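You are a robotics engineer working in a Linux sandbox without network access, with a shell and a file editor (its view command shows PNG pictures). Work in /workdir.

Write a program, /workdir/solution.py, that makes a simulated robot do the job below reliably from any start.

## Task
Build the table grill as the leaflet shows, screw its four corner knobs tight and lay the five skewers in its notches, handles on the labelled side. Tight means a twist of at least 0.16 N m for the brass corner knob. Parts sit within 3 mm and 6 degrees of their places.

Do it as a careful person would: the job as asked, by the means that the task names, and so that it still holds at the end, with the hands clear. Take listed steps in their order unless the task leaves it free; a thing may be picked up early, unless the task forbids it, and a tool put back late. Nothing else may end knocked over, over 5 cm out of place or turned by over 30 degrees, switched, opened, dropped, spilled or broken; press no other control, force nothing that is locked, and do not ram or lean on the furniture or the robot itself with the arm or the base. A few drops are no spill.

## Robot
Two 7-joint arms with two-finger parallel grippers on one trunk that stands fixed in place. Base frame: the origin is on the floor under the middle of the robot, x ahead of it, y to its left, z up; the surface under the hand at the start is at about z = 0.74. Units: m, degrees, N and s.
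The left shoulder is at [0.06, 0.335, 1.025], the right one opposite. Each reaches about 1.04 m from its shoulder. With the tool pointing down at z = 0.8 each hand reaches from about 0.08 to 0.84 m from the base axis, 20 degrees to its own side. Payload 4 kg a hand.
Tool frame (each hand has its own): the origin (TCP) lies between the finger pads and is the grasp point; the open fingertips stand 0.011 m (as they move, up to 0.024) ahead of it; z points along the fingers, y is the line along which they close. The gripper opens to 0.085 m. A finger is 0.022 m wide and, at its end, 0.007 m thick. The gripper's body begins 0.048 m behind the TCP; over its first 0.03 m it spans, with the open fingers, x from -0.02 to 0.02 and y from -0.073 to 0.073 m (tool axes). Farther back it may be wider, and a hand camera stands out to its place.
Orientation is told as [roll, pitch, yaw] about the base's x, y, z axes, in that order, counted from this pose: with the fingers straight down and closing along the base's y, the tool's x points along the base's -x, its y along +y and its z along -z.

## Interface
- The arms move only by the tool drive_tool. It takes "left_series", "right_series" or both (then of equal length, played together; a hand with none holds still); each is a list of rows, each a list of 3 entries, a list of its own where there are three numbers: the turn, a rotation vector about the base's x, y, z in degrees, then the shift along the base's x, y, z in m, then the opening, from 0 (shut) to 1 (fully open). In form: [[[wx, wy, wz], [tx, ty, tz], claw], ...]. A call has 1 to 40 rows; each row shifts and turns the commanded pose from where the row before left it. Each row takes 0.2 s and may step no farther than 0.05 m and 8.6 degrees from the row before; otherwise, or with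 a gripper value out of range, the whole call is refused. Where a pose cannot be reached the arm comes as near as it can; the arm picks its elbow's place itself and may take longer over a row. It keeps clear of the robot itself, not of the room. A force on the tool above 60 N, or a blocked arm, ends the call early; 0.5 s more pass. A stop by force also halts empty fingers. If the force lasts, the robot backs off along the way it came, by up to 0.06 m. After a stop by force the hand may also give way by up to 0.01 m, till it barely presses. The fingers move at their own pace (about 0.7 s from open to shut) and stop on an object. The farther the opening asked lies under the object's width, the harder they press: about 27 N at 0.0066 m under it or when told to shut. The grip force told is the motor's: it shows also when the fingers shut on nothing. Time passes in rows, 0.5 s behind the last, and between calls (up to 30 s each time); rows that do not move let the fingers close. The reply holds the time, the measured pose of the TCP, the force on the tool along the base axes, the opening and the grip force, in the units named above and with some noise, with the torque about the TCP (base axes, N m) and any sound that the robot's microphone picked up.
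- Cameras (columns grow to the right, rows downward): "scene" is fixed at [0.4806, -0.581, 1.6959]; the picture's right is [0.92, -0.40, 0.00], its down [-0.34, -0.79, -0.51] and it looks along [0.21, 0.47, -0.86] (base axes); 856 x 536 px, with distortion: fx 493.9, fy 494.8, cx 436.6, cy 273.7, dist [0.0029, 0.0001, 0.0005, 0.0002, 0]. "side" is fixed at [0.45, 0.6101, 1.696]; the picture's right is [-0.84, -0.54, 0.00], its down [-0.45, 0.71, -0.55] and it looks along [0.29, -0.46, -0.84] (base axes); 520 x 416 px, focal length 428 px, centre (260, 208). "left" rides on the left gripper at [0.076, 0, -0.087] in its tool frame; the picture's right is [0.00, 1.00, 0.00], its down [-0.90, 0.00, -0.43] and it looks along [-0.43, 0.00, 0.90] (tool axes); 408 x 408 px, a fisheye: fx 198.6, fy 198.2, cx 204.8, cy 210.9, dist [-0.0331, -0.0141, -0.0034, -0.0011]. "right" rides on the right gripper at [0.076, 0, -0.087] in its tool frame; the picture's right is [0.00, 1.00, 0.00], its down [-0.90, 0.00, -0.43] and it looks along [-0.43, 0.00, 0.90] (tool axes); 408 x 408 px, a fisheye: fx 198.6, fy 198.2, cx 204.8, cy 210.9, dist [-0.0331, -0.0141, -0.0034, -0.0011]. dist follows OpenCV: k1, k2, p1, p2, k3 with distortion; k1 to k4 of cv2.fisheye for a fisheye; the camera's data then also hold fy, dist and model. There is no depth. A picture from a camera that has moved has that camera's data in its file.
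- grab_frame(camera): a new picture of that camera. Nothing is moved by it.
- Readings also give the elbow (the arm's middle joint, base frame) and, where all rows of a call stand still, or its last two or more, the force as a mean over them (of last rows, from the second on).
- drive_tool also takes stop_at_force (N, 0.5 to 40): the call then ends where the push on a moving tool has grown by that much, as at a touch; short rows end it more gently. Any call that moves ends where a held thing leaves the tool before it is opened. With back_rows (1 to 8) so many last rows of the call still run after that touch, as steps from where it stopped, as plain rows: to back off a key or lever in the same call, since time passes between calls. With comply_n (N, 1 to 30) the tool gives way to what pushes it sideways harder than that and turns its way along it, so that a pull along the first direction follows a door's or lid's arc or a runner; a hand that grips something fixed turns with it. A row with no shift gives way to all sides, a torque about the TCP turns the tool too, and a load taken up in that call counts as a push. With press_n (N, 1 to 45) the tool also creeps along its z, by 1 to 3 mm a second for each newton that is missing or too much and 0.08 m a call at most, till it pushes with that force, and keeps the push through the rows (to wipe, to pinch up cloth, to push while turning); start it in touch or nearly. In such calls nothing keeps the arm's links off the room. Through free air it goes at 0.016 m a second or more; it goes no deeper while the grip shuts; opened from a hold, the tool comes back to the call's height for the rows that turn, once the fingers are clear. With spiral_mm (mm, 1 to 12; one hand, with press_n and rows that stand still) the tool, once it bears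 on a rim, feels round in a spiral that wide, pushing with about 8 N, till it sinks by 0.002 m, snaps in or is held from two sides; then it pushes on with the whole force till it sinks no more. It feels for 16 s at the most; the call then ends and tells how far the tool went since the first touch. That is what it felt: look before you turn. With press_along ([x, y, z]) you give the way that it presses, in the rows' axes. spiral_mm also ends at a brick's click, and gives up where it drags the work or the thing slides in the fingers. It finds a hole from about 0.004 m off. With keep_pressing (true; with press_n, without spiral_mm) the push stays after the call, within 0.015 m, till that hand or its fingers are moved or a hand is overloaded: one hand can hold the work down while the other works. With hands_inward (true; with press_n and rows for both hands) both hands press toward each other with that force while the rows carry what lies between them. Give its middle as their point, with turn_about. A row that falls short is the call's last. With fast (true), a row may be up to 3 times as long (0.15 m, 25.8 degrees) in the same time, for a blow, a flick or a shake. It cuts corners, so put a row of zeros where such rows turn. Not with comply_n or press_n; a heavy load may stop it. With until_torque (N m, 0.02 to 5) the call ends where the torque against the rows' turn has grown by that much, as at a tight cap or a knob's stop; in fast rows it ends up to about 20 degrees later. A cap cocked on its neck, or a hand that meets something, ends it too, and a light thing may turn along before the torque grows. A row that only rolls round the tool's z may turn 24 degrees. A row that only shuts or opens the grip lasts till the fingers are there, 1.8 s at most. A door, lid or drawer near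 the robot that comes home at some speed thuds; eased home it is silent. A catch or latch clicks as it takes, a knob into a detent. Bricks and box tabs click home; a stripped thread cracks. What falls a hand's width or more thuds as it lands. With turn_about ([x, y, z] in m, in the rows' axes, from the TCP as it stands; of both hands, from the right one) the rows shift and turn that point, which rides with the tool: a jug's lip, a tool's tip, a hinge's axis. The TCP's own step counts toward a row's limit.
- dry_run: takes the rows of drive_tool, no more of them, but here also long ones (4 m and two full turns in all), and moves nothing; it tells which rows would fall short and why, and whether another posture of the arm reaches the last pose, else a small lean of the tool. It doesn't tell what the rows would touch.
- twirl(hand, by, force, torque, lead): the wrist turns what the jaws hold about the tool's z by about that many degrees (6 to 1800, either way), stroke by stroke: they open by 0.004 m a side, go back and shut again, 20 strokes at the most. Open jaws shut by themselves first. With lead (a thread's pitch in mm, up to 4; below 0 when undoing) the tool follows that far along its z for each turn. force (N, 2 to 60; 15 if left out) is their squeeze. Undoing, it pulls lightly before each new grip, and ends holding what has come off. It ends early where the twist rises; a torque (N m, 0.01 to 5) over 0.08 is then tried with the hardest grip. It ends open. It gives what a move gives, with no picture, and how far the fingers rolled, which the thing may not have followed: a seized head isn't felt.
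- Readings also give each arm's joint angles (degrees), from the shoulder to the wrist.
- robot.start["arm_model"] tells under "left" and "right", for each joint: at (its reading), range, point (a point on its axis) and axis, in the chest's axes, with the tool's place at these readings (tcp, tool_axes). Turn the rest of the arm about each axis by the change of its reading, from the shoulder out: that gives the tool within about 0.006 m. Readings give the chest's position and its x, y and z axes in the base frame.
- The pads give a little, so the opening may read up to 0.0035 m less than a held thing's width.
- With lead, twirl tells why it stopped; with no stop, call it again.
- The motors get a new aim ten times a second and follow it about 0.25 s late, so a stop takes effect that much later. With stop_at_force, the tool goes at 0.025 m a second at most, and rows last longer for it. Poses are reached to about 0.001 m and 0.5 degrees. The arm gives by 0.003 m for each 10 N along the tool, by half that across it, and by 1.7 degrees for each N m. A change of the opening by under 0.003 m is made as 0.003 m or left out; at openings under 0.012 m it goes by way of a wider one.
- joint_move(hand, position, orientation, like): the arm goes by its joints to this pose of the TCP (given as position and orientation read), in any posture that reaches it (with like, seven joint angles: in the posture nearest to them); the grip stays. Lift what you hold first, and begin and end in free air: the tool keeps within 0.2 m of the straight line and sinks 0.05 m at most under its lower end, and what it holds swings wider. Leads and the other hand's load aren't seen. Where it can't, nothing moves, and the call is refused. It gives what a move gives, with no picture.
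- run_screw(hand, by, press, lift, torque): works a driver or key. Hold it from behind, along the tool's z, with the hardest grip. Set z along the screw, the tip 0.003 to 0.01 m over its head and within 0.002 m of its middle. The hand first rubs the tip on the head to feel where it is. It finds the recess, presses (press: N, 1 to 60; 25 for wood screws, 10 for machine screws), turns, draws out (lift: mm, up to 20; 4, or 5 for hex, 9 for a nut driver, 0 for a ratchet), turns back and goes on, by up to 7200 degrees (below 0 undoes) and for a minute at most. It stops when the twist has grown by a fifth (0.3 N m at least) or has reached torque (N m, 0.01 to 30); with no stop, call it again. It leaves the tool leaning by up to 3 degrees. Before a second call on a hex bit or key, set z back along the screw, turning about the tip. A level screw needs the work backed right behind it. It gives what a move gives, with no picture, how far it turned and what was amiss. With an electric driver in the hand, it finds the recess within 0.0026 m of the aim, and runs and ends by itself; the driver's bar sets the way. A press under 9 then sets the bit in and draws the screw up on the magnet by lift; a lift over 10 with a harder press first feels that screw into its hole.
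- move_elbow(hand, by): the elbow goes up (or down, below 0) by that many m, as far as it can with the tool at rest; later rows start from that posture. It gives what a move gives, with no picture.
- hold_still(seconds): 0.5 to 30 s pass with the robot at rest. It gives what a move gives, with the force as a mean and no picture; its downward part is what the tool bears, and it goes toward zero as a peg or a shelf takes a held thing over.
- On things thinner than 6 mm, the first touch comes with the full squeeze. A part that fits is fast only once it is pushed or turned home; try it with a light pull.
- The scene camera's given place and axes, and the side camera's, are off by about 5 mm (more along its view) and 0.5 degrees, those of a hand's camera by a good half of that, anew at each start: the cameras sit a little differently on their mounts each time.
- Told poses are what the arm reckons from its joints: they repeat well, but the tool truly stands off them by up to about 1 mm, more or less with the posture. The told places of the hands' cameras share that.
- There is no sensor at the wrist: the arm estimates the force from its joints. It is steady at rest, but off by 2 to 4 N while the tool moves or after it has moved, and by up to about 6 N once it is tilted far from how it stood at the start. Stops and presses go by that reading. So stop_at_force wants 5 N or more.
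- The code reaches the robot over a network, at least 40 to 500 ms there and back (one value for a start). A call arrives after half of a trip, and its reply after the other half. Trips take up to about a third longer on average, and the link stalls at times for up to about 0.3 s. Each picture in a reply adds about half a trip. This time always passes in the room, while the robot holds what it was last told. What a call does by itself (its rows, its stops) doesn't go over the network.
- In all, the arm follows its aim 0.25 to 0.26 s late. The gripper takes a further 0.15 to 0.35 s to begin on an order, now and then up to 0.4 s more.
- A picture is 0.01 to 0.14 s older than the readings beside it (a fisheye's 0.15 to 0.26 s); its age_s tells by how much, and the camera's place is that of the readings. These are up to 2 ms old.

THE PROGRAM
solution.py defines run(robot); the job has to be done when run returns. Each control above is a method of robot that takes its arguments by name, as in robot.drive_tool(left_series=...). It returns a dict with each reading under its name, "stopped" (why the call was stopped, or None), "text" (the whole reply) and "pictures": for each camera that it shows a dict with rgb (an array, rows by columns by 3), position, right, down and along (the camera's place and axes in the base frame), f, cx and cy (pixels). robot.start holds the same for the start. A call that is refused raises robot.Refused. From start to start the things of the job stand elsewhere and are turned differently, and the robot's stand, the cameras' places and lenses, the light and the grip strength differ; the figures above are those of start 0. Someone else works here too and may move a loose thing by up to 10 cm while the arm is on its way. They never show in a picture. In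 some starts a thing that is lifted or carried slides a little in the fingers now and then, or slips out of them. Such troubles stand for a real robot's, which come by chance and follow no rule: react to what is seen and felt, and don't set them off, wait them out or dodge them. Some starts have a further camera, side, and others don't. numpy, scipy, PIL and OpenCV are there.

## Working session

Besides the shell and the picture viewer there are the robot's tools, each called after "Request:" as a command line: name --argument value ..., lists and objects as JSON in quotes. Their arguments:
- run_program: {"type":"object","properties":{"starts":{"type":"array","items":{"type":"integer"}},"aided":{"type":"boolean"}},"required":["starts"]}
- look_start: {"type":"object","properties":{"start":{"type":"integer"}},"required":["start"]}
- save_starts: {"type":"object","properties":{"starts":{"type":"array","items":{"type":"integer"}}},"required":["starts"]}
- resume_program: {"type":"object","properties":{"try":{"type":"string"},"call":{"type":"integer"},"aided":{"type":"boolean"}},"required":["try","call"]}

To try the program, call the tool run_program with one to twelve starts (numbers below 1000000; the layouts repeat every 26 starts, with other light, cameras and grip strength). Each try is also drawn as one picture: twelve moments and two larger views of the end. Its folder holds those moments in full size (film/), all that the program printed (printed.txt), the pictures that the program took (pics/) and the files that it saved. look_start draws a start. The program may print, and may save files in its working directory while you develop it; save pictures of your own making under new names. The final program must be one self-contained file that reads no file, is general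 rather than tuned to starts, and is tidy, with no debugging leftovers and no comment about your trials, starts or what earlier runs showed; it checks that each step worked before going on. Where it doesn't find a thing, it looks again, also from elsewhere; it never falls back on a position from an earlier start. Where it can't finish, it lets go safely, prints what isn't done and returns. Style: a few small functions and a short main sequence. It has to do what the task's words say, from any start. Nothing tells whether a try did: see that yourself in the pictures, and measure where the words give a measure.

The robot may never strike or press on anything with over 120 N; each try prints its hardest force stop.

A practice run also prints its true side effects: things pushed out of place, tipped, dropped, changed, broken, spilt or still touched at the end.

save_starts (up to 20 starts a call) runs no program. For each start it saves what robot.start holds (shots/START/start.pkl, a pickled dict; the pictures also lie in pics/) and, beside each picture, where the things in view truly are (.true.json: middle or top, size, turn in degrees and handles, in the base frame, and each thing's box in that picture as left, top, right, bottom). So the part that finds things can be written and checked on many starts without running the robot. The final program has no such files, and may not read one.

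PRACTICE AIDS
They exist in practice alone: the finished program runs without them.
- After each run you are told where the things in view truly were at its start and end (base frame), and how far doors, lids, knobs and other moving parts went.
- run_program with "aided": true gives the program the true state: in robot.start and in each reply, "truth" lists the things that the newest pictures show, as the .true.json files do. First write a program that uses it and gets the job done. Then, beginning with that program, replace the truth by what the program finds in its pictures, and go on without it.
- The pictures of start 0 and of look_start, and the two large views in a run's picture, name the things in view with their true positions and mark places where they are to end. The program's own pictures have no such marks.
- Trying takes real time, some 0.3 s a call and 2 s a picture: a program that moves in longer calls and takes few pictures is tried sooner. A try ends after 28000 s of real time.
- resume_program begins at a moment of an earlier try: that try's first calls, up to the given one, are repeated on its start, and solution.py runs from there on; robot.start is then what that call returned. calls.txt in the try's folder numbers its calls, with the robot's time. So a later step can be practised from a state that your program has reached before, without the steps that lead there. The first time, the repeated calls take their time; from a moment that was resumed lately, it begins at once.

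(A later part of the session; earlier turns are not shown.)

```bash
cd /workdir && cat src/a_geometry.py src/b_parts.py
```

```text
"""Builds the table grill: grates, long walls, end walls, corner knobs, skewers.

The hand cameras find every part by fitting its model to their pictures. A planner picks the hand and the grasp,
with a regrasp on the table where one grasp won't do. Every step is checked and redone if need be.
Lengths are in metres and angles in degrees, except in the part drawings, which are in millimetres.
"""
import collections
import contextlib
import functools
import itertools

import cv2
import numpy as np
from scipy.ndimage import map_coordinates
from scipy.spatial.transform import Rotation

cv2.setNumThreads(1)
X, Y, Z = np.eye(3)
MM = 0.001
TABLE = 0.74
PLUS_MINUS = (1, -1)


class Trouble(Exception):
    """A step did not work out; the job goes on from a fresh look."""


class Stuck(Trouble):
    """An arm did not get where it was sent."""


class NoWay(Trouble):
    """An arm has no clear way to a pose."""


class Gone(Trouble):
    """A thing is not where it was last seen."""

    def __str__(self):
        return f"the {self.args[0].kind.name} is not where it was"


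class Slip(Gone):
    """A part is no longer in the hand."""

    def __str__(self):
        return f"the {self.args[0].kind.name} has slipped from the hand"


class OutOfReach(Gone):
    """A part can't be moved from where it seems to be."""

    def __str__(self):
        return f"there is no way to move the {self.args[0].kind.name}"


# ---------------------------------------------------------------- geometry

def vec(*values):
    return np.array(values, float)


def norm(v):
    return np.sqrt(dot(v, v))


def dot(a, b):
    return np.einsum("...i,...i", a, b)


def unit(v):
    return v / (norm(v)[..., None] + 1e-12)


def sin(degrees):
    return np.sin(np.radians(degrees))


def cos(degrees):
    return np.cos(np.radians(degrees))


def angle(a, b):
    return np.degrees(np.arctan2(norm(np.cross(a, b)), dot(a, b)))


def turn(axis, degrees=1.0):
    spin = np.asarray(axis, float) * np.radians(degrees)[..., None]
    return Rotation.from_rotvec(spin.reshape(-1, 3)).as_matrix().reshape(spin.shape + (3,))


def rotvec(R):
    return Rotation.from_matrix(R).as_rotvec(degrees=True)


def grid(*axes):
    return np.array(list(itertools.product(*axes)), float)


class Pose:
    """A rigid frame with origin p and rotation R, or an array of such frames."""

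    def __init__(self, p=(0, 0, 0), R=np.eye(3)):
        p, R = np.asarray(p, float), np.asarray(R, float)
        shape = np.broadcast_shapes(p.shape[:-1], R.shape[:-2])
        self.p, self.R = np.broadcast_to(p, shape + (3,)), np.broadcast_to(R, shape + (3, 3))
        self.x, self.y, self.z = np.moveaxis(self.R, -1, 0)

    @staticmethod
    def join(poses):
        return Pose(np.vstack([a.p.reshape(-1, 3) for a in poses]), np.vstack([a.R.reshape(-1, 3, 3) for a in poses]))

    def __len__(self):
        return len(self.p)

    def __getitem__(self, index):
        return Pose(self.p[index], self.R[index])

    def __matmul__(self, other):
        if isinstance(other, Pose):
            return Pose(self.p + (self.R @ other.p[..., None])[..., 0], self.R @ other.R)
        other = np.asarray(other)
        return other @ np.swapaxes(self.R, -1, -2) + (self.p if other.ndim == 1 else self.p[..., None, :])

    def __iter__(self):
        return (self[i] for i in range(len(self)))

    def __add__(self, shift):
        return Pose(self.p + shift, self.R)

    def inv(self):
        back = np.linalg.inv(self.R)
        return Pose(-(back @ self.p[..., None])[..., 0], back)

    def back(self, distance):
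        return self + self.z * -np.asarray(distance)[..., None]

    def nudged(self, twist):
        """Shifted and turned along its own axes by a vector of three millimetres and three degrees."""
        return self @ Pose(twist[..., :3] * MM, turn(twist[..., 3:]))

    def twist_to(self, other):
        step = self.inv() @ other
        return np.concatenate([step.p / MM, rotvec(step.R)], axis=-1)


def twists_about(frame):
    """The unit twists along a frame's axes, as twists along the axes in which the frame is given."""
    return Pose().twist_to(frame.nudged(0.01 * np.eye(6)) @ frame.inv()) * 100


def spun(axis, degrees, about=(0, 0, 0)):
    return Pose(about) @ Pose(R=turn(axis, degrees)) @ Pose(-np.asarray(about))


class Solids:
    """Boxes, given by their frames and half sizes, and rounded off by a radius; a ball is a box of no size."""

    def __init__(self, frames, half, radius=0.0):
        self.frames, self.half, self.radius = frames, half, np.broadcast_to(radius, len(half))

    @staticmethod
    def drawn(ranges):
        """From rows of x, y and z ranges in millimetres."""
        ranges = np.array(ranges, float) * MM
        return Solids(Pose(ranges.mean(2)), np.ptp(ranges, axis=2) / 2)

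    @staticmethod
    def of_balls(balls):
        return Solids(Pose(balls[:, :3]), 0 * balls[:, :3], balls[:, 3])

    @staticmethod
    def join(groups):
        return Solids(Pose.join([g.frames for g in groups]), np.vstack([g.half for g in groups]),
                      np.concatenate([g.radius for g in groups]))

    def __getitem__(self, index):
        return Solids(self.frames[index], self.half[index], self.radius[index])

    def at(self, pose):
        return Solids(pose @ self.frames, self.half, self.radius)

    def local(self, points):
        return (np.reshape(points, (1, -1, 3)) - self.frames.p[:, None]) @ self.frames.R

    def distances(self, points):
        excess = np.abs(self.local(points)) - self.half[:, None]
        return norm(np.maximum(excess, 0)) + np.minimum(excess.max(-1), 0) - self.radius[:, None]

    def gaps(self, pose, balls):
        """The gap between each box nearby and a set of balls at a pose."""
        centres = pose @ balls[:, :3]
        near = self[self.distances(centres.mean(0))[:, 0] < norm(centres - centres.mean(0)).max() + 0.08]
        return (near.distances(centres) - balls[:, 3]).min(1)

    def clearance(self, poses, balls):
        return np.array([self.gaps(pose, balls).min(initial=0.05) for pose in poses])

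    def bar(self, poses, balls, margin):
        """Whether balls that move through these poses get nearer to a box than a margin, and than they began."""
        gaps = np.array([(self.distances(pose @ balls[:, :3]) - balls[:, 3]).min(1) for pose in poses])
        return (gaps < np.minimum(gaps[0], margin) - 0.0005).any()

    def hide(self, points, eye):
        """Which points are out of sight from the eye."""
        start = self.local(points)
        way = self.local(eye) - start + 1e-12
        reach = (self.half + 0.8 * self.radius[:, None] - 1e-5)[:, None] / np.abs(way)
        enter, leave = (-start / way - reach).max(-1), (-start / way + reach).min(-1)
        return ((leave > np.maximum(enter, 0)) & (enter < 1)).any(0)


# ---------------------------------------------------------------- the hand

MOUNT = Pose((0.0763, 0, -0.0866), np.array([[0, 1, 0], [-0.9028, 0, -0.43], [-0.43, 0, 0.9028]]).T)
OPEN = 0.085
RELEASE = 0.012
IN_PADS = vec(1, 0, 1, 0, 1, 0)     # the twists that keep a thing flat on the pads


def tip_reach(gap):
    """How far the fingertips stand ahead of the TCP at this opening."""
    return np.sqrt(0.0575 ** 2 - (gap / 2 - 0.0055) ** 2) - 0.033


@functools.lru_cache(None)
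def hand_balls(gap):
    """Rows of x, y, z and radius in the tool frame that fill the fingers, the wrist and the camera."""
    g, tip = gap / 2, tip_reach(gap)
    bend = np.arctan2(tip + 0.033, g - 0.0055) - 0.992
    knee = vec(0.0306 + 0.0317 * np.cos(bend), -0.0835 + 0.0317 * np.sin(bend))
    heel, joint, root = vec(g + 0.0257, tip - 0.051), vec(g + 0.0077, tip - 0.0445), vec(0.0132, -0.0775)
    finger = [(x, g + 0.004, tip - z, 0.004) for x in (-0.0075, 0, 0.0075) for z in (0.004, 0.010, 0.017)]
    finger += [(x, g + 0.007, tip - 0.028, 0.007) for x in (-0.005, 0.005)]
    finger += [(x, *(heel + t * (knee - heel)), 0.009) for x in (-0.006, 0.006) for t in (0, 0.33, 0.67, 1)]
    finger += [(x, *(joint + t * (root - joint)), 0.008) for x in (-0.012, 0, 0.012) for t in (0, 0.25, 0.5, 0.75)]
    finger += [(0, 0.035, -0.088, 0.018)]
    wrist = [(0, 0, -0.103, 0.038), (0, 0, -0.125, 0.04)] + [(0, 0, -z, 0.048) for z in np.arange(0.16, 0.33, 0.03)]
    camera = [(0.05, 0, -0.115, 0.016), (0.08, 0, -0.097, 0.022), (-0.045, 0, -0.11, 0.02), (-0.035, 0, -0.093, 0.017)]
    camera += [(0.06, y, -0.16, 0.028) for y in (-0.025, 0, 0.025)]
    return np.array(finger + [(x, -y, z, r) for x, y, z, r in finger] + wrist + camera)


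def finger_balls(gap):
    """The part of the hand that its own camera sees."""
    balls = hand_balls(round(gap, 3))
    return balls[(balls[:, 0] < 0.04) & (balls[:, 2] > -0.11)]


def tool_frame(p, z, y):
    return Pose(p, np.stack([np.cross(y, z), y, z], -1))


# The tool's pose on a part before and after the fingers shut; only with a firm grasp is a part put into the grill.
Grasp = collections.namedtuple("Grasp", "pick hold width opening cost firm")


def pinches(x, depth, width, leans, cost=0.0, frame=Pose(), play=0.018, firm=True):
    """Grasps from above that close along a frame's y, with the fingertips' lower corner at a height in millimetres."""
    grasps = []
    for lean, side, flip in grid(leans, PLUS_MINUS, PLUS_MINUS)[2 * (leans[0] == 0):]:
        z = vec(side * sin(lean), 0, -cos(lean))
        tip = vec(x + 6 * z[0], 0, depth + 11 * sin(lean)) * MM
        hold = frame @ tool_frame(tip - z * tip_reach(width), z, flip * Y)
        grasps.append(Grasp(hold, hold, width, width + play, cost + (lean / 35) ** 2, firm))
    return grasps


def slanted_pinches(grasps, slants, depth=0.014):
    """The same for a plate's top edge with the fingers at a slant to the plate, which swings into line in them."""
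    slanted = []
    for grasp, slant in itertools.product(grasps, slants):
        swing, room = spun(X, slant, 0.07 * Z), depth * np.tan(np.radians(slant))
        pick = swing @ grasp.hold + swing.y * -room / 2
        slanted.append(grasp._replace(pick=pick, opening=round(abs(room) + 0.016, 3), cost=grasp.cost + (slant / 50) ** 2))
    return slanted


# ---------------------------------------------------------------- the parts

# Red minus green, green minus blue and brightness, with the table as white: the mean and the spread of each.
COLOURS = {
    "table": ((0.00, -0.01, 0.95), (0.025, 0.025, 0.17)),
    "steel": ((0.05, 0.07, 0.80), (0.025, 0.025, 0.30)),
    "iron": ((0.02, -0.01, 0.48), (0.030, 0.030, 0.17)),
    "red": ((0.58, 0.03, 0.50), (0.110, 0.045, 0.30)),
    "wood": ((0.22, 0.20, 0.80), (0.050, 0.050, 0.25)),
    "handle": ((0.18, 0.06, 0.50), (0.050, 0.040, 0.14)),
    "brass": ((0.16, 0.42, 0.90), (0.090, 0.085, 0.40)),
}
LAYER = {name: i for i, name in enumerate([*COLOURS, "brown", "not red", "dark", "along", "askew", "open"])}


def span(half, middle=0.0):
    return middle - half, middle + half


def box_patches(ranges, colour, step):
    """Rows of place, normal times area and colour layer that cover the faces of a box."""
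    ranges, rows = np.array(ranges, float), []
    sizes = np.ptp(ranges, axis=1)
    ticks = [np.linspace(lo + 1, hi - 1, int(np.ceil((hi - lo) / step))) for lo, hi in ranges]
    for axis, side in itertools.product(range(3), (0, 1)):
        points = grid(*[ranges[i, side:side + 1] if i == axis else ticks[i] for i in range(3)])
        area = sizes.prod() / sizes[axis] / len(points) * (2 * side - 1) * np.eye(3)[axis]
        rows += [(*point, *area, LAYER[colour]) for point in points]
    return rows


def turned_patches(profile, colour, frame=Pose(), count=12, weight=1.0):
    """The same for a profile of (radius, height) corners that is turned about a frame's z."""
    rows = []
    for (r0, z0), (r1, z1) in zip(profile, profile[1:]):
        rings = int(np.ceil(np.hypot(r1 - r0, z1 - z0) / 5))
        for i in range(rings):
            r, z = vec(r0, z0) + (i + 0.5) / rings * vec(r1 - r0, z1 - z0)
            area = vec(z1 - z0, 0, r0 - r1) * 2 * np.pi * r / rings / count * weight
            for R in turn(Z, (np.arange(count) + 0.4 * len(rows) / count) * 360 / count):
                rows.append((*(frame @ (R @ vec(r, 0, z))), *(frame.R @ R @ area), LAYER[colour]))
    return rows


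def strokes(start, end, step):
    """Rows of place and direction times length along a line that shows in pictures."""
    start, end = vec(*start), vec(*end)
    count = int(np.ceil(norm(end - start) / step))
    return [(*(start + (i + 0.5) / count * (end - start)), *(end - start) / count) for i in range(count)]


def sharp_edges(solids, step):
    """Points on the outer edges of touching boxes, each with the normals of its two faces."""
    rows = []
    for middle, half in zip(solids.frames.p, solids.half):
        for axis, s, t in itertools.product(np.eye(3), PLUS_MINUS, PLUS_MINUS):
            a, b = s * np.roll(axis, 1), t * np.roll(axis, 2)
            for along in np.linspace(-1, 1, int(2 * half @ axis / step) + 2)[1:-1]:
                rows.append((middle + half * (along * axis + a + b), a, b))
    points, a, b = np.moveaxis(np.array(rows), 1, 0)
    filled = sum(solids.distances(points + 1e-4 * (s * a + t * b)).min(0) < 0 for s, t in grid(PLUS_MINUS, PLUS_MINUS))
    return np.array(rows)[filled % 2 == 1]


def turned_edges(profile, frame=Pose(), count=16):
    """The same for a turned profile, taken as a body of flat facets."""
    corners, facet = np.array([(r, 0, z) for r, z in profile]) * MM, turn(Z, 180 / count)
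    normals, rows = unit(np.cross(Y, np.diff(corners, axis=0))), []
    for start, end, normal in zip(corners, corners[1:], normals):
        rows += [(p, facet @ normal, normal @ facet) for p in np.linspace(start, end, int(norm(end - start) / 0.003) + 2)[1:-1]]
    rows += zip(corners[1:], normals, normals[1:])
    rows = np.vstack([np.array(rows) @ (frame.R @ R).T for R in turn(Z, np.arange(count) * 360 / count)])
    return rows + (frame.p, 0 * X, 0 * X)


def disc(radius, heights):
    """Boxes that nearly fill a disc."""
    return [(span(radius * cos(a)), span(radius * sin(a)), heights) for a in (20, 45, 70)]


def pan_drawing():
    boxes = [(span(61.25), span(120), (19.5, 21)), (span(61.25), span(2), (19.5, 40))]
    for s in PLUS_MINUS:
        boxes += [(span(3.25, 64.5 * s), span(133), (19.5, 40)), (span(67.75), span(6.5, 126.5 * s), (19.5, 40)),
                  (span(3.5, 57.8 * s), span(120), (19.5, 33.5))]
    for sx, sy in grid(PLUS_MINUS, PLUS_MINUS):
        boxes.append((span(4.45, 65 * sx), span(4.45, 130 * sy), (0, 110.5)))
        for lip in (-3, 3):
            boxes.append((span(1.45, 65 * sx + lip), span(3.2, 122.4 * sy), (40, 110.5)))
            boxes.append((span(3.2, 57.4 * sx), span(1.45, 130 * sy + lip), (40, 110.5)))
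    return boxes


class Kind:
    """What is known of one sort of part. Its origin is the middle of its underside, z is up."""
    name = ""
    boxes = ()
    edge_boxes = ()          # its finer shape
    edges = None             # what gives the precise pose, if not the edges of those boxes
    channel = vec(1, 1, 1) / 3
    outline_only = False
    patches = ()
    marks = ()               # patches that tell the twins apart
    lines = ()
    line_width = 0.0         # what a millimetre of line is worth in square millimetres of colour
    colour = ""              # the colour to look for, and where it lies on the part
    spot = (0, 0, 0)
    spot_size = 20
    mimics = ()              # other colours that the cover may show
    cover = None             # balls that cover it in a picture
    homes = ()               # where it is kept, in the bench's frame
    loose = True
    heights = (0,)
    tilts = Pose(R=[np.eye(3)])     # how it may lean as it lies
    yaws = range(0, 360, 15)
    spread = (8, 8, 8, 8, 8, 8)
    twins = Pose(R=[np.eye(3)])     # poses that have the same outline
    near_misses = ()         # poses that share many of its edges
    same = Pose(R=[np.eye(3)])      # poses that are just as good
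    grasps = ()
    seats = ()               # its places in the grill, in the pan's frame
    hover = 0.03             # how far above its place it is lined up
    rests = Pose(R=[np.eye(3)])     # how it may be put down on the table
    slide = (2, 0.5, 4, 0.5, 3, 0.5)   # how far off it may sit in the fingers: across, between them, down, and about these
    tolerance = (2.5, 2.5, 2.2, 3, 3, 3)   # how far off its seat it may seem, in its own axes
    watched = False          # whether the other hand's camera has to watch it being lined up
    hull = None              # balls that fill it

    def __init__(self):
        self.solids = Solids.drawn(self.boxes)
        if self.edge_boxes:
            self.edge_solids = Solids.drawn(self.edge_boxes)
            self.edges = sharp_edges(self.edge_solids, 0.004) if self.edges is None else self.edges
        self.patches, self.marks, lines = np.array(self.patches), np.array(self.marks), np.reshape(self.lines, (-1, 6))
        self.line_points, self.line_steps, self.spot = lines[:, :3] * MM, lines[:, 3:], vec(*self.spot) * MM
        areas = norm(self.patches[:, 3:6])
        self.mean_size = areas.sum() / 4 + 0.6 * self.line_width * norm(self.line_steps).sum()
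        self.cover = MM * (np.c_[self.patches[:, :3], 0.7 * np.sqrt(areas) + 1] if self.cover is None else self.cover)
        self.corners = np.vstack([c + h * grid(*[PLUS_MINUS] * 3) for c, h in zip(self.solids.frames.p, self.solids.half)])
        self.spread, self.slide = vec(*self.spread), vec(*self.slide)
        if self.loose:
            skin = MM * np.array([(*row[:3], 2) for box in self.boxes for row in box_patches(box, "red", 16)])
            self.landmarks = skin[::1 + len(skin) // 16, :3] + MM * Z
            self.hull = skin if self.hull is None else MM * self.hull
        body = hand_balls(0.02)[hand_balls(0.02)[:, 2] < -0.05]
        self.grasps = [g for g in self.grasps if self.solids.gaps(g.hold, body).min(initial=1) > 0.003]
        if self.grasps:
            self.picks, self.holds = (Pose.join([g[i] for g in self.grasps]) for i in (0, 1))
            self.firm = np.array([g.firm for g in self.grasps])

    def like(self, pose, model):
        """Of the poses that are as good as one, that which is turned most like a model."""
        poses = pose @ self.same
        return poses[norm(model.twist_to(poses)[:, 3:]).argmin()]

    def lookalikes(self, pose, upset):
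        """Other poses that may be the true one, each with how much better it has to fit to be believed."""
        return [(pose @ miss, 0.04) for miss in self.near_misses]

    def rest(self, random):
        """A pose in which it can be put down, drawn by lot, in the bench's frame."""
        place = vec(random.uniform(-0.22, 0.15), random.uniform(-0.55, 0.55) * random.choice((0.5, 1)), 0)
        pose = Pose(place, turn(Z, random.uniform(0, 360))) @ self.rests[random.integers(len(self.rests))]
        overhang = (pose @ self.corners).clip((-0.215, -0.59, -1), (1, 0.59, 1)) - pose @ self.corners
        return pose + (overhang.max(0) + overhang.min(0))


class Pan(Kind):
    name = "pan"
    edge_boxes = pan_drawing()
    boxes = edge_boxes + [(span(3, 65 * s), span(3, 130 * t), (110, 122)) for s, t in grid(PLUS_MINUS, PLUS_MINUS)]
    patches = box_patches((span(68), span(133), (20, 38)), "steel", 20)
    lines = [row for x in (-67.7, -61.2, 61.2, 67.7) for row in strokes((x, -120, 40), (x, 120, 40), 20)] + [
        row for y in (-133, -120, 0, 120, 133) for row in strokes((-55, y, 40), (55, y, 40), 20)]
    line_width = 15
    colour, spot, spot_size, heights = "steel", (0, 0, 30), 110, (30,)
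    mimics, cover = ("handle", "iron"), grid((-65, 65), (-130, 130), range(5, 115, 8), [8])
    yaws = range(-90, 90, 10)
    spread = (12, 12, 0, 0, 0, 5)


class Grate(Kind):
    name = "grate"
    fin = (span(19.5), span(6), (6, 28))
    boxes = [fin, (span(60), span(57.5), (0, 6))]
    edge_boxes = [fin] + [(span(4.25, 55.75 * s), span(57.5), (0, 6)) for s in PLUS_MINUS] + [
        (span(52), span(3.8, 13.42 * i), (0, 6)) for i in range(-4, 5)]
    patches = box_patches(boxes[1], "iron", 12)
    lines = [row for y in np.arange(-57.5, 58, 11.5) for row in strokes((-50, y, 6), (50, y, 6), 20)] + [
        row for x in (-60, 60) for row in strokes((x, -57, 6), (x, 57, 6), 12)]
    line_width = 12
    colour, spot, spot_size, heights = "iron", (0, 0, 6), 90, (6, 40)
    yaws = range(0, 180, 10)
    spread = (8, 8, 5, 5, 5, 5)
    same, near_misses = spun(Z, (0, 180)), Pose([-0.0134 * Y, 0.0134 * Y, -0.008 * X, 0.008 * X])
    grasps = pinches(0, 9, 0.012, range(0, 51, 10)) + pinches(0, 9, 0.039, range(0, 41, 10), 1, spun(Z, 90))
    seats = [Pose((0, y, 0.0335)) for y in (-0.061, 0.061)]


def outline(half):
    corners = [(-half, 0, 0), (half, 0, 0), (half, 0, 70), (-half, 0, 70)]
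    return [row for i in range(4) for row in strokes(corners[i - 1], corners[i], 10)]


class Wall(Kind):
    line_width = 10
    channel = vec(1, -1, 0)
    outline_only = True
    colour, spot, spot_size, heights = "red", (0, 0, 35), 40, (5, 20, 40, 75)
    twins = spun((X, X, Y, Z), (0, 180, 180, 180), (0, 0, 0.035))
    near_misses = Pose.join([spun(X, (-30, -15, 15, 30), height * Z) for height in (0, 0.07)])
    spread = (10, 10, 10, 12, 6, 6)
    tolerance = (10, 2.5, 2.2, 3, 2, 2)
    hover, watched, slide = 0.097, True, (3, 0.3, 5, 0.4, 4, 0.4)
    flat_pinches = [g for x, side in grid((0, -20, 20), PLUS_MINUS) for g in pinches(
        x, -1.8, 0.07, (0, 8), 2 + abs(x) / 20, spun(X, 90 * side) + 0.035 * Z, 0.01, False)]

    def rest(self, random):
        """It has to lie with its top edge over the table's edge to be taken up again, if it has no handle to lie on."""
        if self is END_WALL and random.random() < 0.97:
            return super().rest(random)
        side = random.integers(-1, 2)
        edge = vec(random.uniform(-0.15, 0.1), 0.61 * side, 0) if side else vec(-0.235, random.uniform(-0.5, 0.5), 0)
        return Pose(edge, turn(Z, 180 - 90 * side)) @ Pose((-0.048, 0, 0.001), turn(Z, -90) @ turn(X, -90))


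class LongWall(Wall):
    name = "long wall"
    boxes = [(span(124.5), span(1), (0, 70))]
    edge_boxes = [(span(124.5), span(1), (0, 62))] + [(span(17.5, x), span(1), (62, 70)) for x in (-66, -22, 22, 66)] + [
        (span(16, 108.5 * s), span(1), (62, 70)) for s in PLUS_MINUS]
    marks = [(x + shift, 1.1 * s, 66, 0, s, 0, LAYER[colour]) for x, s in grid(range(-88, 89, 44), PLUS_MINUS)
             for shift, colour in ((-11, "red"), (-1, "not red"), (1, "not red"), (11, "red"))]
    patches = box_patches(boxes[0], "red", 14)
    lines = outline(124.5)
    homes = [Pose((-0.035, y, 0.003)) for y in (0.21, 0.262)]
    tilts, yaws = spun(X, range(-90, 91, 30)), range(0, 180, 10)
    same = spun(Z, (0, 180))
    grasps = [g for x, depth in grid((0, -22, 22), (38, 46)) for g in pinches(x, depth, 0.002, range(0, 56, 11), abs(x) / 30 + depth / 8 - 4.75)]
    grasps += slanted_pinches(pinches(0, 56, 0.002, range(0, 46, 15), 1), (-60, -40, -20, 20, 40, 60)) + Wall.flat_pinches
    seats = [Pose((x, 0, 0.04), turn(Z, 90)) for x in (0.065, -0.065)]


class EndWall(Wall):
    """Its handle is on the side of -y."""
    name = "end wall"
    edge_boxes = [(span(59.5), span(1), (0, 70))]
    boxes = edge_boxes + [(span(34), span(6.5, -22), span(6.5, 48)), (span(34), (-22, -1), span(2, 48))]
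    patches = box_patches(boxes[0], "red", 10)
    marks = turned_patches([(6, -29), (6, 29)], "brown", Pose((0, -22, 48), turn(Y, 90)), 8)
    lines = outline(59.5)
    homes = [Pose((-0.15, y, 0.003), turn(Z, -90)) for y in (-0.08, 0.08)]
    tilts, yaws = spun(X, range(-90, 91, 22)), range(0, 180, 10)
    grasps = [g for x in (0, -18, 18) for g in pinches(x, 55, 0.002, range(0, 46, 15), abs(x) / 20)]
    grasps = slanted_pinches(grasps, (-60, -45, -30, -15, 0, 20, 40, 60)) + Wall.flat_pinches
    seats = [Pose((0, -0.13, 0.04)), Pose((0, 0.13, 0.04), turn(Z, 180))]
    rests = spun(X, (59, 69)) @ Pose((0, 0.022, -0.048)) + 0.0065 * Z


PITCH, THREAD = 0.001, 0.006    # how far a knob sinks in one turn, and in all
TIGHT = 0.2          # N m, with a margin over what the task asks
KNOB_PLAY = 0.034    # the opening at which the fingers roll round a knob


class Knob(Kind):
    name = "knob"
    boxes = [(span(12), span(12), (0, 23.5))]
    edge_boxes = disc(10.7, (0.2, 2.8)) + disc(6, (2.8, 8.7)) + disc(11.6, (8.7, 17.3)) + disc(8.5, (17.3, 19.8))
    head = [(12, 8.5), (12, 17.3), (9.5, 20), (6, 22.2), (0, 23.5)]
    edges = turned_edges([(3.3, 2), (3.3, 0), (11, 0), (11, 3), (6.5, 3), (6.5, 8.5)] + head, count=24)
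    hull = np.array([(0, 0, 11.75, 14)])
    channel = vec(0, 1, -1)
    patches = turned_patches([(4, 0), (11, 0)] + head, "brass", count=14)
    colour, spot, spot_size, heights = "brass", (0, 0, 11.75), 16, (12, 32, 55, 85, 122)
    yaws = (0,)
    spread = (4, 4, 4, 0, 0, 0)
    same = spun(Z, range(0, 360, 20))
    grasps = [g for depth in (2, 5) for g in pinches(0, depth, 0.024, (0, 5, 10, 16, 24, 32, 40), 0.8 * (depth - 2), play=0.014)]
    grasps += [g for skew, step in ((0, 15), (30, 30), (-30, 30), (60, 60), (-60, 60), (90, 360), (-90, 360)) for lean in range(0, 181, step)
               for g in pinches(0, 7.75, 0.024, [0], 3 + 4 * abs(sin(2 * skew)), spun(Y, lean, 0.01175 * Z) @ spun(X, skew, 0.01175 * Z),
                                0.016 + 0.006 * (skew % 90 > 0), False)]
    rests = Pose.join([Pose(), Pose(), spun(Y, 90, 0.01175 * Z)])
    seats = [Pose((0.065 * sx, 0.13 * sy, 0.1165)) for sx, sy in grid(PLUS_MINUS, PLUS_MINUS)]
    hover, slide, tolerance = 0.025, (0, 0, 0, 0, 0, 0), (8, 8, 10, 360, 360, 360)

    def lookalikes(self, pose, upset):
        """It may stand or lean, and unless it is on a stud it may lie on its head or its side, where its edges show less well."""
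        ways = ((0, 360, 0), (45, 45, 0.15), (180, 360, -0.06 * upset), (90, 15, -0.08 * upset))[:2 if pose.p[2] > TABLE + 0.1 else 4]
        return [(Pose(pose @ self.spot, turn(Z, yaw) @ turn(Y, tilt)) @ Pose(-self.spot), handicap)
                for tilt, step, handicap in ways for yaw in range(0, 360, step)]


class Skewer(Kind):
    """Its origin is on its axis, and x points to its tip."""
    name = "skewer"
    boxes = [((-123, -63), span(7.3), span(7.3)), ((-63, 122), span(2.5), span(2.5))]
    axis, handle = spun(Y, 90), [(0, -122.6), (3.5, -122.6), (6, -120), (7.3, -115.6), (7.3, -74.6), (5, -66.8)]
    ferrule = [(4.5, -66.6), (4.5, -62.6), (2.5, -62.6)]
    edge_boxes = [((-63, 110), span(2.5), span(2.5)), ((-116, -72), span(4.8), span(4.8))]
    edges = np.vstack([sharp_edges(Solids.drawn(edge_boxes[:1]), 0.005), turned_edges(handle + ferrule, axis)])
    patches = turned_patches(handle, "handle", axis, 10) + turned_patches(ferrule[:2], "brass", axis, 10)
    lines = [row for y in (-2.7, 2.7) for row in strokes((-60, y, 0), (110, y, 0), 8)]
    line_width = 3
    homes = [Pose((-0.005, -0.212 - 0.044 * i, 0.02)) for i in range(5)]
    colour, spot, spot_size, heights = "handle", (-95, 0, 0), 14, (7, 20, 50, 100)
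    tilts, yaws = spun(Y, (0, 15, 30, -15)), range(0, 360, 3)
    spread = (5, 3, 3, 0, 1.5, 1.5)
    same = spun(X, (0, 180))
    grasps = [g for x, depth in grid((0, -20, 20, 50), (-13, -3)) for g in pinches(
        x, depth, 0.005, range(0, 37, 12), abs(x) / 15 + 2 * (depth > -5), play=0.014)]
    grasps += [g._replace(pick=spun(X, tilt) @ g.hold) for x, tilt in grid((0, -20, 20), (-14, -7, 7, 14))
               for g in pinches(x, -2.5, 0.005, range(0, 46, 9), 3 + abs(x) / 15 + abs(tilt) / 7, play=0.008)]
    grasps += [g for x in (-90, -104) for g in pinches(x, -4.5, 0.0148, range(0, 37, 12), 5, play=0.014, firm=False)]
    grasps += [g for x, tilt in grid((-84, -100), (-14, -7, 7, 14))
               for g in pinches(x, -3.2, 0.0148, range(0, 46, 9), 6 + abs(tilt) / 7, spun(X, tilt), 0.0065, False)]
    seats = [Pose((-0.0207, 0.044 * i, 0.102)) for i in (2, 1, 0, -1, -2)]
    rests = spun(Y, [1.7]) + 0.0047 * Z
    hover, watched, slide, tolerance = 0.05, True, (1.5, 0.3, 4, 0, 3, 0.5), (2.2, 3, 4, 360, 3, 2)


class Bench(Kind):
    """The table with the stands, the racks and the skewer board that are fixed to it."""
    name = "bench"
    wood = [(span(12, -150), span(40, 80 * s), (0, 19)) for s in PLUS_MINUS]
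    wood += [(span(60, -35), span(12, y), (0, 19)) for y in (210, 262)] + [((-115, 105), (-405, -195), (0, 3))]
    wood += [(span(6, x), (-405, -195), (0, 18)) for x in (-50, 70)]
    boxes = [((-235, 465), span(610), (-50, 0))] + wood
    patches = [row for box in wood[:5] for row in box_patches(box, "wood", 14) if row[5] > 0]
    loose, colour, spread = False, "wood", (10, 10, 0, 0, 0, 1)


class Leaflet(Kind):
    """Its y runs up its face from the middle of its lower edge."""
    name = "leaflet"
    boxes = [(span(210), (0, 320), (-300, 0))]
    patches = [(x + u, y + v, 0, 0, 0, 500, LAYER["dark"]) for x, y in ((51, 62), (153, 68), (-153, 195), (51, 210))
               for u, v in grid((-25, 0, 25), (-9, 9))]
    lines = [row for y in (0, 143) for row in strokes((-210, y, 0), (210, y, 0), 15)] + [
        row for x in (-210, -102, 0, 102, 210) for row in strokes((x, 0, 0), (x, 143, 0), 15)]
    line_width = 15
    loose, colour = False, "dark"
    mimics, cover = ("handle", "iron", "red", "brass"), grid(range(-190, 191, 20), range(40, 280, 20), [0], [16])
    upright = Pose(R=turn(Z, -90) @ turn(X, 60))
    spread = (10, 0, 8, 0, 3, 0)


PAN, GRATE, LONG_WALL, END_WALL, KNOB, SKEWER = Pan(), Grate(), LongWall(), EndWall(), Knob(), Skewer()
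BENCH, LEAFLET = Bench(), Leaflet()
PARTS = (GRATE, LONG_WALL, END_WALL, KNOB, SKEWER)
```

```bash
cd /workdir && cat src/c_vision.py
```

```text
# ---------------------------------------------------------------- seeing

class View:
    """A picture of a hand's fisheye, with the layers of evidence that models are fitted to."""

    def __init__(self, picture, arm, others):
        self.rgb, self.arm = picture["rgb"], arm
        axes = np.transpose([picture["right"], picture["down"], picture["along"]])
        self.told = Pose(picture["position"], turn(rotvec(axes)))
        self.focal, self.centre = vec(picture["f"], picture["fy"]), vec(picture["cx"], picture["cy"])
        self.lens = [*picture["dist"][::-1], 1]
        self.size, self.correction, self.cache = len(self.rgb), Pose(), None
        self.open = np.zeros(self.rgb.shape[:2], np.uint8)
        cv2.circle(self.open, self.centre.astype(int).tolist(), int(0.975 * picture["f"]), 1, -1)
        own = finger_balls(arm.gap)
        self.blank(self.open, self.told @ MOUNT.inv() @ own[:, :3], own[:, 3] * 1.3 + 0.001)
        self.blank(self.open, others[:, :3], others[:, 3] * 1.2)

    @property
    def camera(self):
        return self.correction @ (self.told + self.arm.bias) @ self.arm.eye

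    def pixels(self, q):
        """Where points that are given in the camera's frame show."""
        r = np.sqrt(q[..., 0] ** 2 + q[..., 1] ** 2) + 1e-9
        theta = np.minimum(np.arctan2(r, q[..., 2]), 1.5)
        return q[..., :2] * (theta * np.polyval(self.lens, theta * theta) / r)[..., None] * self.focal + self.centre

    def project(self, points):
        return self.pixels(self.camera.inv() @ points)

    def index(self, pixels):
        whole = np.clip(pixels + 0.5, 0, self.size - 1).astype(int)
        return whole[..., 1] * self.size + whole[..., 0]

    def sees(self, points):
        return self.open.take(self.index(self.project(points))) > 0

    def blank(self, layer, centres, radii):
        q = self.camera.inv() @ centres
        for pixel, radius, depth in zip(self.pixels(q), self.focal[0] * radii / norm(q), unit(q)[:, 2]):
            if depth > 0.1:
                cv2.circle(layer, pixel.round().astype(int).tolist(), int(radius + 1), 0, -1)

    @property
    def layers(self):
        """For each colour how well the pixels have it, then how dark they are and which way their edges run."""
        if self.cache is None:
            rgb = cv2.GaussianBlur(self.rgb / self.arm.white, None, 0.6).astype(np.float32)
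            scale = rgb.max(2) + 0.05
            features = np.dstack([(rgb[..., 0] - rgb[..., 1]) / scale, (rgb[..., 1] - rgb[..., 2]) / scale, rgb.mean(2)])
            odds = np.array([(1 + (((features - mean) / spread) ** 2).sum(2) / 8) ** -5 for mean, spread in COLOURS.values()])
            slopes = cv2.Sobel(np.log(rgb + 0.1), -1, 1, 0) + 1j * cv2.Sobel(np.log(rgb + 0.1), -1, 0, 1)
            edge = (slopes ** 2).mean(2) / ((np.abs(slopes) ** 2).mean(2) + 0.08)
            odds /= odds.sum(0)
            stack = [*(1.7 * odds - 0.7), 1.7 * (odds[LAYER["wood"]] + odds[LAYER["handle"]]) - 0.7]
            stack += [0.7 - 1.7 * odds[LAYER["red"]], np.clip(2 - 4 * features[..., 2], -1, 1)]
            stack += [cv2.GaussianBlur(-part, None, 1.0) for part in (edge.real, edge.imag)] + [self.open]
            self.cache = (np.array(stack) * self.open * 127).astype(np.int8)
        return self.cache

    def unexplained(self, colour, things):
        """The layers, blank where these things may show that colour."""
        free = self.open.copy()
        for thing in things:
            if colour in (thing.kind.colour, *thing.kind.mimics):
                self.blank(free, thing.pose @ thing.kind.cover[:, :3], thing.kind.cover[:, 3])
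        return self.layers * free.view(np.int8)

    def patches(self, patches, poses, layers):
        """For each pose and patch: how large it shows, how well it has its colour, and whether it is in the picture."""
        poses = self.camera.inv() @ poses
        q = poses @ (patches[:, :3] * MM)
        at = self.index(self.pixels(q))
        facing = np.maximum(-dot(unit(q), patches[:, 3:6] @ np.swapaxes(poses.R, -1, -2)), 0)
        facing *= dot(q, q).reshape(-1, len(patches)).mean(0) / dot(q, q)
        return facing / 127, layers.take(at + patches[:, 6].astype(int) * self.size ** 2), layers[LAYER["open"]].take(at)

    def agreement(self, kind, poses, layers, screens=None):
        """For each pose, how many square millimetres of the picture speak for it, and the most that could."""
        def in_sight(points):
            return 1 if screens is None else ~screens.hide(poses @ points, self.camera.p)

        facing, coloured, shown = self.patches(kind.patches, poses, layers)
        facing *= in_sight(kind.patches[:, :3] * MM)
        score, full, seen = dot(facing, coloured), dot(facing, shown), self.camera.inv() @ poses
        if kind.line_width:
            pixels = self.pixels(seen @ kind.line_points)
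            way = unit(self.pixels(seen @ (kind.line_points + 1e-4 * kind.line_steps)) - pixels)
            at, length = self.index(pixels), kind.line_width * norm(kind.line_steps) * in_sight(kind.line_points + MM * Z)
            runs = (layers[LAYER["along"]].take(at) * (way[..., 0] ** 2 - way[..., 1] ** 2)
                    + layers[LAYER["askew"]].take(at) * 2 * way[..., 0] * way[..., 1])
            score, full = score + runs @ length / 127, full + 0.6 * layers[LAYER["open"]].take(at) @ length / 127
        return score, full


class Edges:
    """A model's edge points in one view: how a twist moves them across themselves, and the picture's slope there."""
    steps = np.arange(-10, 10.01, 0.25)

    def __init__(self, view, kind, pose, solids, seat=Pose()):
        points, a, b = np.moveaxis(kind.edges, 1, 0)
        eye = (pose @ seat).inv() @ view.camera.p
        faces_a, faces_b = dot(eye - points, a) > 0, dot(eye - points, b) > 0
        keep = view.sees(pose @ seat @ points) & ((faces_a != faces_b) | (faces_a & (dot(a, b) < 0.7) & (not kind.outline_only)))
        keep[keep] = ~kind.edge_solids.hide(points[keep], eye)
        keep[keep] = ~solids.hide(pose @ seat @ points[keep], view.camera.p)
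        points, way = seat @ points[keep], unit(np.cross(a, b)[keep]) @ seat.R.T
        pixels = view.project(pose @ points)
        along = unit(view.project(pose @ (points + 1e-4 * way)) - pixels)
        across = along[:, ::-1] * (1, -1)
        lines = pixels[:, None] + self.steps[:, None] * across[:, None]
        image = (view.rgb / view.arm.white) @ kind.channel
        profile = sum(map_coordinates(image, (lines + k * along[:, None]).T[::-1], order=1).T for k in (-1, 0, 1)) / 3
        self.slope = np.pad(np.abs(profile[:, 6:] - profile[:, :-6]), ((0, 0), (3, 3)))
        per_mm = np.stack([dot(view.project(pose @ (points + 1e-5 * e)) - pixels, across) * 100 for e in np.eye(3)], 1)
        self.moves = np.hstack([per_mm, np.cross(points, per_mm) * np.radians(1) / MM])
        self.sway = -twists_about(pose.inv() @ view.camera).T

    def fit(self, twists):
        """How much slope lies under the edges after each of these twists."""
        every = np.arange(0, len(self.slope), 1 + len(self.slope) // 300)
        at = np.clip((twists @ self.moves[every].T - self.steps[0]) * 4 + 0.5, 0, len(self.steps) - 1).astype(int)
        return np.sqrt(np.minimum(self.slope[every], 0.3))[np.arange(len(every)), at].sum(-1)

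    def match(self, twist):
        """For each point, the way to the edge that is nearest after a twist, and how much that edge counts."""
        before, peak, after = self.slope[:, :-2], self.slope[:, 1:-1], self.slope[:, 2:]
        miss = self.steps[1:-1] - (self.moves @ twist)[:, None]
        merit = (peak > after) * (peak >= before) * np.sqrt(peak) * np.exp(-miss ** 2 / 2)
        best = np.arange(len(merit)), merit.argmax(1)
        offset = self.steps[best[1] + 1] + (0.125 * (before - after) / (before + after - 2 * peak - 1e-9))[best].clip(-0.2, 0.2)
        return offset, np.minimum(peak[best] / 0.12, 1) ** 2 * np.maximum(1 - (miss[best] / 1.6) ** 2, 0) ** 2

    def pull(self, twist, wobble):
        """Normal equations for the twist onto the nearest edges, weakened by what the arm's reckoning may be off by."""
        offset, weight = self.match(twist)
        H, b, A = self.moves.T * weight @ self.moves, self.moves.T @ (weight * offset), self.sway * wobble
        soften = np.linalg.inv(np.eye(6) + H @ A @ A.T)
        return soften @ H, soften @ b


WOBBLE = vec(0.4, 0.4, 0.4, 0.08, 0.08, 0.08)


def consensus(edges, scatter):
    """The twist that puts most edge points on edges, by a search that narrows down on its best trials."""
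    random = np.random.default_rng(0)
    best, whiten = np.zeros((1, 6)), np.linalg.inv(scatter)
    for _ in range(8):
        trials = np.vstack([best, best[random.integers(len(best), size=400)] + random.normal(size=(400, len(scatter))) @ scatter])
        merit = sum(e.fit(trials) for e in edges) * (1 - 0.002 * norm(trials @ whiten) ** 2)
        best = trials[np.argsort(-merit)[:12]]
        scatter = (best - best.mean(0)) * 0.2
    return best[0]


def fit_edges(kind, pose, views, solids, spread, wobble=WOBBLE, about=Pose(), fitted=()):
    """The pose near the given one at which the edges match, with those of the parts that are fitted to it."""
    start, scatter = pose, (spread[:, None] + 0.01) * twists_about(about)
    stiffness = np.linalg.inv(scatter.T @ scatter)
    for scale in (1, 0.3):
        edges = [Edges(view, kind, pose, solids) for view in views]
        edges += [Edges(view, part.kind, pose, screens, part.seat) for view in views for part, screens in fitted]
        twist = consensus(edges, scatter * scale)
        for _ in range(4):
            H, b = map(sum, zip(*[e.pull(twist, wobble) for e in edges]))
            twist = np.linalg.solve(H + stiffness, b + stiffness @ pose.twist_to(start))
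        pose = pose.nudged(twist)
    return pose


def edge_share(kind, pose, views, solids):
    """How many of a model's edge points lie on edges in the pictures; it tends to a middling share where few show."""
    weights = np.concatenate([Edges(view, kind, pose, solids).match(np.zeros(6))[1] for view in views])
    return (weights.sum() + 4) / (len(weights) + 10)


def calibrate(arm, pose, views, solids):
    """Finds how an arm's camera sits on its mount, and gives the pan's pose as that arm reckons it."""
    stiffness = np.diag(vec(9, 9, 0.5, 0.05, 0.05, 3, 3, 3, 3, 0.3, 0.3, 0.3) ** -2)
    for scale in (4, 1.5, 0.5):
        prior = stiffness @ np.concatenate([pose.twist_to(levelled(pose)), arm.eye.twist_to(Pose())])
        edges = [Edges(view, PAN, pose, solids) for view in views]
        links = [np.hstack([np.eye(6), e.sway]) for e in edges]
        twists = [consensus([e], scale * np.diag((1, 1, 1, 0.1, 0.1, 0.25))) for e in edges]
        for _ in range(4):
            pulls = [e.pull(twist, WOBBLE) for e, twist in zip(edges, twists)]
            H, b = sum(A.T @ p[0] @ A for A, p in zip(links, pulls)), sum(A.T @ p[1] for A, p in zip(links, pulls))
            change = np.linalg.solve(H + stiffness, b + prior)
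            twists = [A @ change for A in links]
        pose, arm.eye = pose.nudged(change[:6]), arm.eye.nudged(change[6:])
    return pose


def levelled(pose):
    return Pose((*pose.p[:2], TABLE), turn(Z, np.degrees(np.arctan2(pose.x[1], pose.x[0]))))


def table_colour(views):
    points = grid(np.arange(0.55, 1, 0.02), np.arange(-0.5, 0.5, 0.02), [TABLE])
    rgb = np.vstack([v.rgb.reshape(-1, 3)[v.index(v.project(points[v.sees(points)]))] for v in views]) + 1.0
    tint = np.log(rgb / rgb.mean(1, keepdims=True))
    return np.median(rgb[norm(tint - np.median(tint, axis=0)) < 0.06], axis=0)


def label_contrasts(pan, views):
    """For each view that shows the pan's near side, how much lighter that is where a label would be than beside it."""
    strip, contrasts = grid([-68], range(-115, 116, 10), (26, 28, 30)), []
    points, middle = pan @ (strip * MM), np.abs(strip[:, 1]) < 80
    for view in views:
        shown = view.sees(points) & (unit(points - view.camera.p) @ pan.x > 0.2)
        grey = view.rgb.mean(2).take(view.index(view.project(points))) + 1
        if min((shown & middle).sum(), (shown & ~middle).sum()) > 5:
            contrasts.append(np.median(grey[shown & middle]) / np.median(grey[shown & ~middle]))
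    return contrasts


LIKELY, SURE = 0.5, 0.85     # merits


class Evidence:
    """Some views in which one kind of thing is looked for, leaving out what other things account for."""

    def __init__(self, kind, views, others):
        self.kind, self.views, self.solids = kind, views, solids_of(others)
        self.layers = {view: view.unexplained(kind.colour, others) for view in views}
        self.rivals = solids_of([thing for thing in others if thing.kind is kind])

    def focus(self, point, count=5):
        """Keeps to the nearest of the views that show a point."""
        points = point + np.vstack([np.eye(2, 3), -np.eye(2, 3)]) * self.kind.spot_size * MM / 2
        hidden = {v: (~v.sees(points) | self.solids.hide(points, v.camera.p)).mean() for v in self.layers}
        ranked = sorted(hidden, key=lambda v: norm(v.camera.p - point) + hidden[v] / 2)
        self.views = ([v for v in ranked if hidden[v] < 0.7] or ranked)[:count]
        return self

    def tally(self, poses, screens=None):
        return map(sum, zip(*[view.agreement(self.kind, poses, self.layers[view], screens) for view in self.views]))

    def scores(self, poses):
        score, full = self.tally(poses)
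        height = (poses @ self.kind.corners)[..., 2].min(-1) - TABLE
        unlikely = 30 * np.maximum(-height, 0) + 8 * np.clip(height, 0, 0.003) + np.clip(height, 0, 0.08)
        return score - self.kind.loose * unlikely * full

    def share(self, pose, unseen=0.0):
        """How much of what could speak for a pose does so; it tends to a given value where little is to be seen."""
        (score, full), vague = self.tally(pose, self.solids), 0.1 * len(self.views) * self.kind.mean_size
        return (score + unseen * vague) / (full + vague)

    def merit(self, pose, unseen=0.0):
        """How well edges and colours bear out a pose: about 1 for a thing that is there, under a half for none."""
        if self.kind is PAN:
            return 2 * self.share(pose)
        return edge_share(self.kind, pose, self.views, self.solids) + 0.5 * self.share(pose, unseen)

    def credit(self, pose):
        """The merit of a pose, less what speaks against it: floating in the air, or having the place of another."""
        if self.rivals.distances(pose @ self.kind.spot).min() < 0:
            return 0.0
        gap = 0 if self.kind is PAN else self.solids.gaps(pose, self.kind.hull).min(initial=1)
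        return self.focus(pose @ self.kind.spot).merit(pose) - 30 * max(gap - 0.006, 0)

    def best_twin(self, pose):
        """Of the poses that have one outline, the one that bears the marks in their places and rests on something."""
        kind, merits = self.kind, []
        if len(kind.twins) == 1:
            return pose
        for twin in pose @ kind.twins:
            points, solids = twin @ (kind.marks[:, :3] * MM), Solids.join([self.solids, kind.edge_solids.at(twin)])
            merit = 0
            for view in self.views:
                facing, coloured, _ = view.patches(kind.marks, twin, view.layers)
                merit += (facing * coloured) @ ~solids.hide(points, view.camera.p) / norm(kind.marks[:, 3:6]).sum()
            gap = self.solids.distances(points).min()
            hovers = np.clip(gap, 0.003, 0.013) * (kind is END_WALL and abs(twin.z[2]) < 0.95)
            merits.append(merit + 100 * min(gap + 0.004, 0) - 40 * hovers + 0.1 * twin.z[2])
        return pose @ kind.twins[np.argmax(merits)]

    def refit(self, expected, spread, about, wobble=WOBBLE, others=()):
        """The best of the fits that begin at an expected pose, at where the colours lead from it, and at others."""
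        starts = [(expected, 0), (self.climb(expected[None], spread, about=about), 0.04), *others]
        fits = [fit_edges(self.kind, start, self.views, self.solids, spread + 0.3 * (spread > 0), wobble, about) for start, _ in starts]
        merits = [self.merit(fit) - handicap for fit, (_, handicap) in zip(fits, starts)]
        if others: note(2, 'merits', self.kind.name, np.argmax(merits), ' '.join('%.2f' % m for m in merits[:4] + [max(merits)]))  #dev
        return fits[np.argmax(merits)]

    def sharpened(self, pose, upset, scale=0.5, guesses=()):
        """A roughly known pose made precise and turned the right way round; upset tells that the thing may have tumbled."""
        kind = self.kind
        return self.best_twin(self.refit(pose, scale * kind.spread, Pose(kind.spot), others=[*kind.lookalikes(pose, upset), *guesses]))

    def trial(self, starts, spread=None, rounds=16):
        """A pose that the colours lead to from some starts, set right by the edges."""
        kind, pose = self.kind, self.climb(starts, spread, rounds)
        return pose if kind is PAN else fit_edges(kind, pose, self.views, self.solids, kind.spread / 2, about=Pose(kind.spot))

    def blobs(self, places, count):
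        """The free points of a level grid, at the kind's heights, where most views show its colour."""
        kind, step = self.kind, norm(places[0, 1] - places[0, 0])
        points = np.array([places + Z * height * MM for height in kind.heights])
        votes = voters = 0
        for view, layers in self.layers.items():
            at, weight = view.index(view.project(points)), (0.35 / norm(points - view.camera.p)) ** 3
            votes, voters = votes + weight * layers[LAYER[kind.colour]].take(at), voters + weight * layers[LAYER["open"]].take(at)
        share = np.array([cv2.GaussianBlur(level, None, kind.spot_size * MM / step / 3) for level in votes / (voters + 127)])
        found = []
        while len(found) < count and share.max() > -0.3:
            point = points.reshape(-1, 3)[share.argmax()]
            share[norm((points - point)[..., :2]) < 0.012 + kind.spot_size * MM / 2] = -1
            if self.solids.distances(point).min(initial=0) > -0.01:
                found.append(point)
        return found

    def climb(self, starts, spread=None, rounds=16, about=None):
        """A random search from the best of some starts, by twists along the axes of a frame on the thing."""
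        random, about = np.random.default_rng(0), Pose(self.kind.spot) if about is None else about
        poses, scores = starts, self.scores(starts)
        for i in range(rounds):
            best = poses[np.argsort(-scores)[:max(1, 8 - i)]] @ about
            twists = random.normal(size=(len(best), 160 // len(best), 6)) * 0.85 ** i
            twists *= (random.random(twists.shape) < 0.6) * (np.arange(twists.shape[1]) > 0)[:, None]
            trials = best[:, None].nudged(twists * (self.kind.spread if spread is None else spread)) @ about.inv()
            scores = self.scores(trials)
            poses, scores = trials[np.arange(len(best)), scores.argmax(1)], scores.max(1)
        return poses[0]

    def search(self, blob):
        """The best pose of the kind around a blob."""
        kind = self.kind
        self.focus(blob)
        turns = Pose.join([spun(Z, kind.yaws) @ tilt for tilt in kind.tilts])
        shifts = [0 * X] if kind.spot_size < 30 else grid((-0.02, 0, 0.02), (-0.02, 0, 0.02), [0])
        return self.trial(Pose.join([turns @ Pose(-kind.spot) + blob + shift for shift in shifts]))


class Thing:
    def __init__(self, kind, pose):
        self.kind, self.pose = kind, pose
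        self.seat = None     # the place in the grill that it has taken
        self.tries = 0       # how often it has been gone for

    @property
    def middle(self):
        return self.pose @ self.kind.spot

    @property
    def solids(self):
        return self.kind.solids.at(self.pose)


def solids_of(things):
    return Solids.join([Solids(Pose([-Z]), np.zeros((1, 3)))] + [thing.solids for thing in things])


def level_grid(frame, xs, ys, step=0.005):
    xs, ys = np.arange(*xs, step), np.arange(*ys, step)
    return (frame @ grid(xs, ys, [0])).reshape(len(xs), len(ys), 3)


def discover(kind, views, known, places, count, guesses=(), upset=False):
    """Up to so many new things of a kind, the clearest first; guesses are poses that are tried before all others."""
    evidence, found, tried = Evidence(kind, views, known), [], []
    trials = [evidence.focus(pose @ kind.spot).trial(pose[None], 0.2 * kind.spread, 8) for pose in guesses]
    while len(found) < count:
        credits = [evidence.credit(pose) for pose in trials]
        if max(credits, default=0) < SURE:
            blobs = [b for b in evidence.blobs(places, count - len(found) + 2) if all(norm(b - old) > 0.01 for old in tried)]
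            tried, trials = tried + blobs, trials + [evidence.search(blob) for blob in blobs]
            credits = [evidence.credit(pose) for pose in trials]
        note(2, kind.name, ' '.join('%.2f' % c for c in np.sort(credits)[::-1][:7]))  #dev
        if max(credits, default=0) < LIKELY:
            break
        best = trials.pop(np.argmax(credits))
        found.append(Thing(kind, best if kind is PAN else evidence.focus(best @ kind.spot).sharpened(best, upset)))
        evidence = Evidence(kind, views, known + found)
    return found
```

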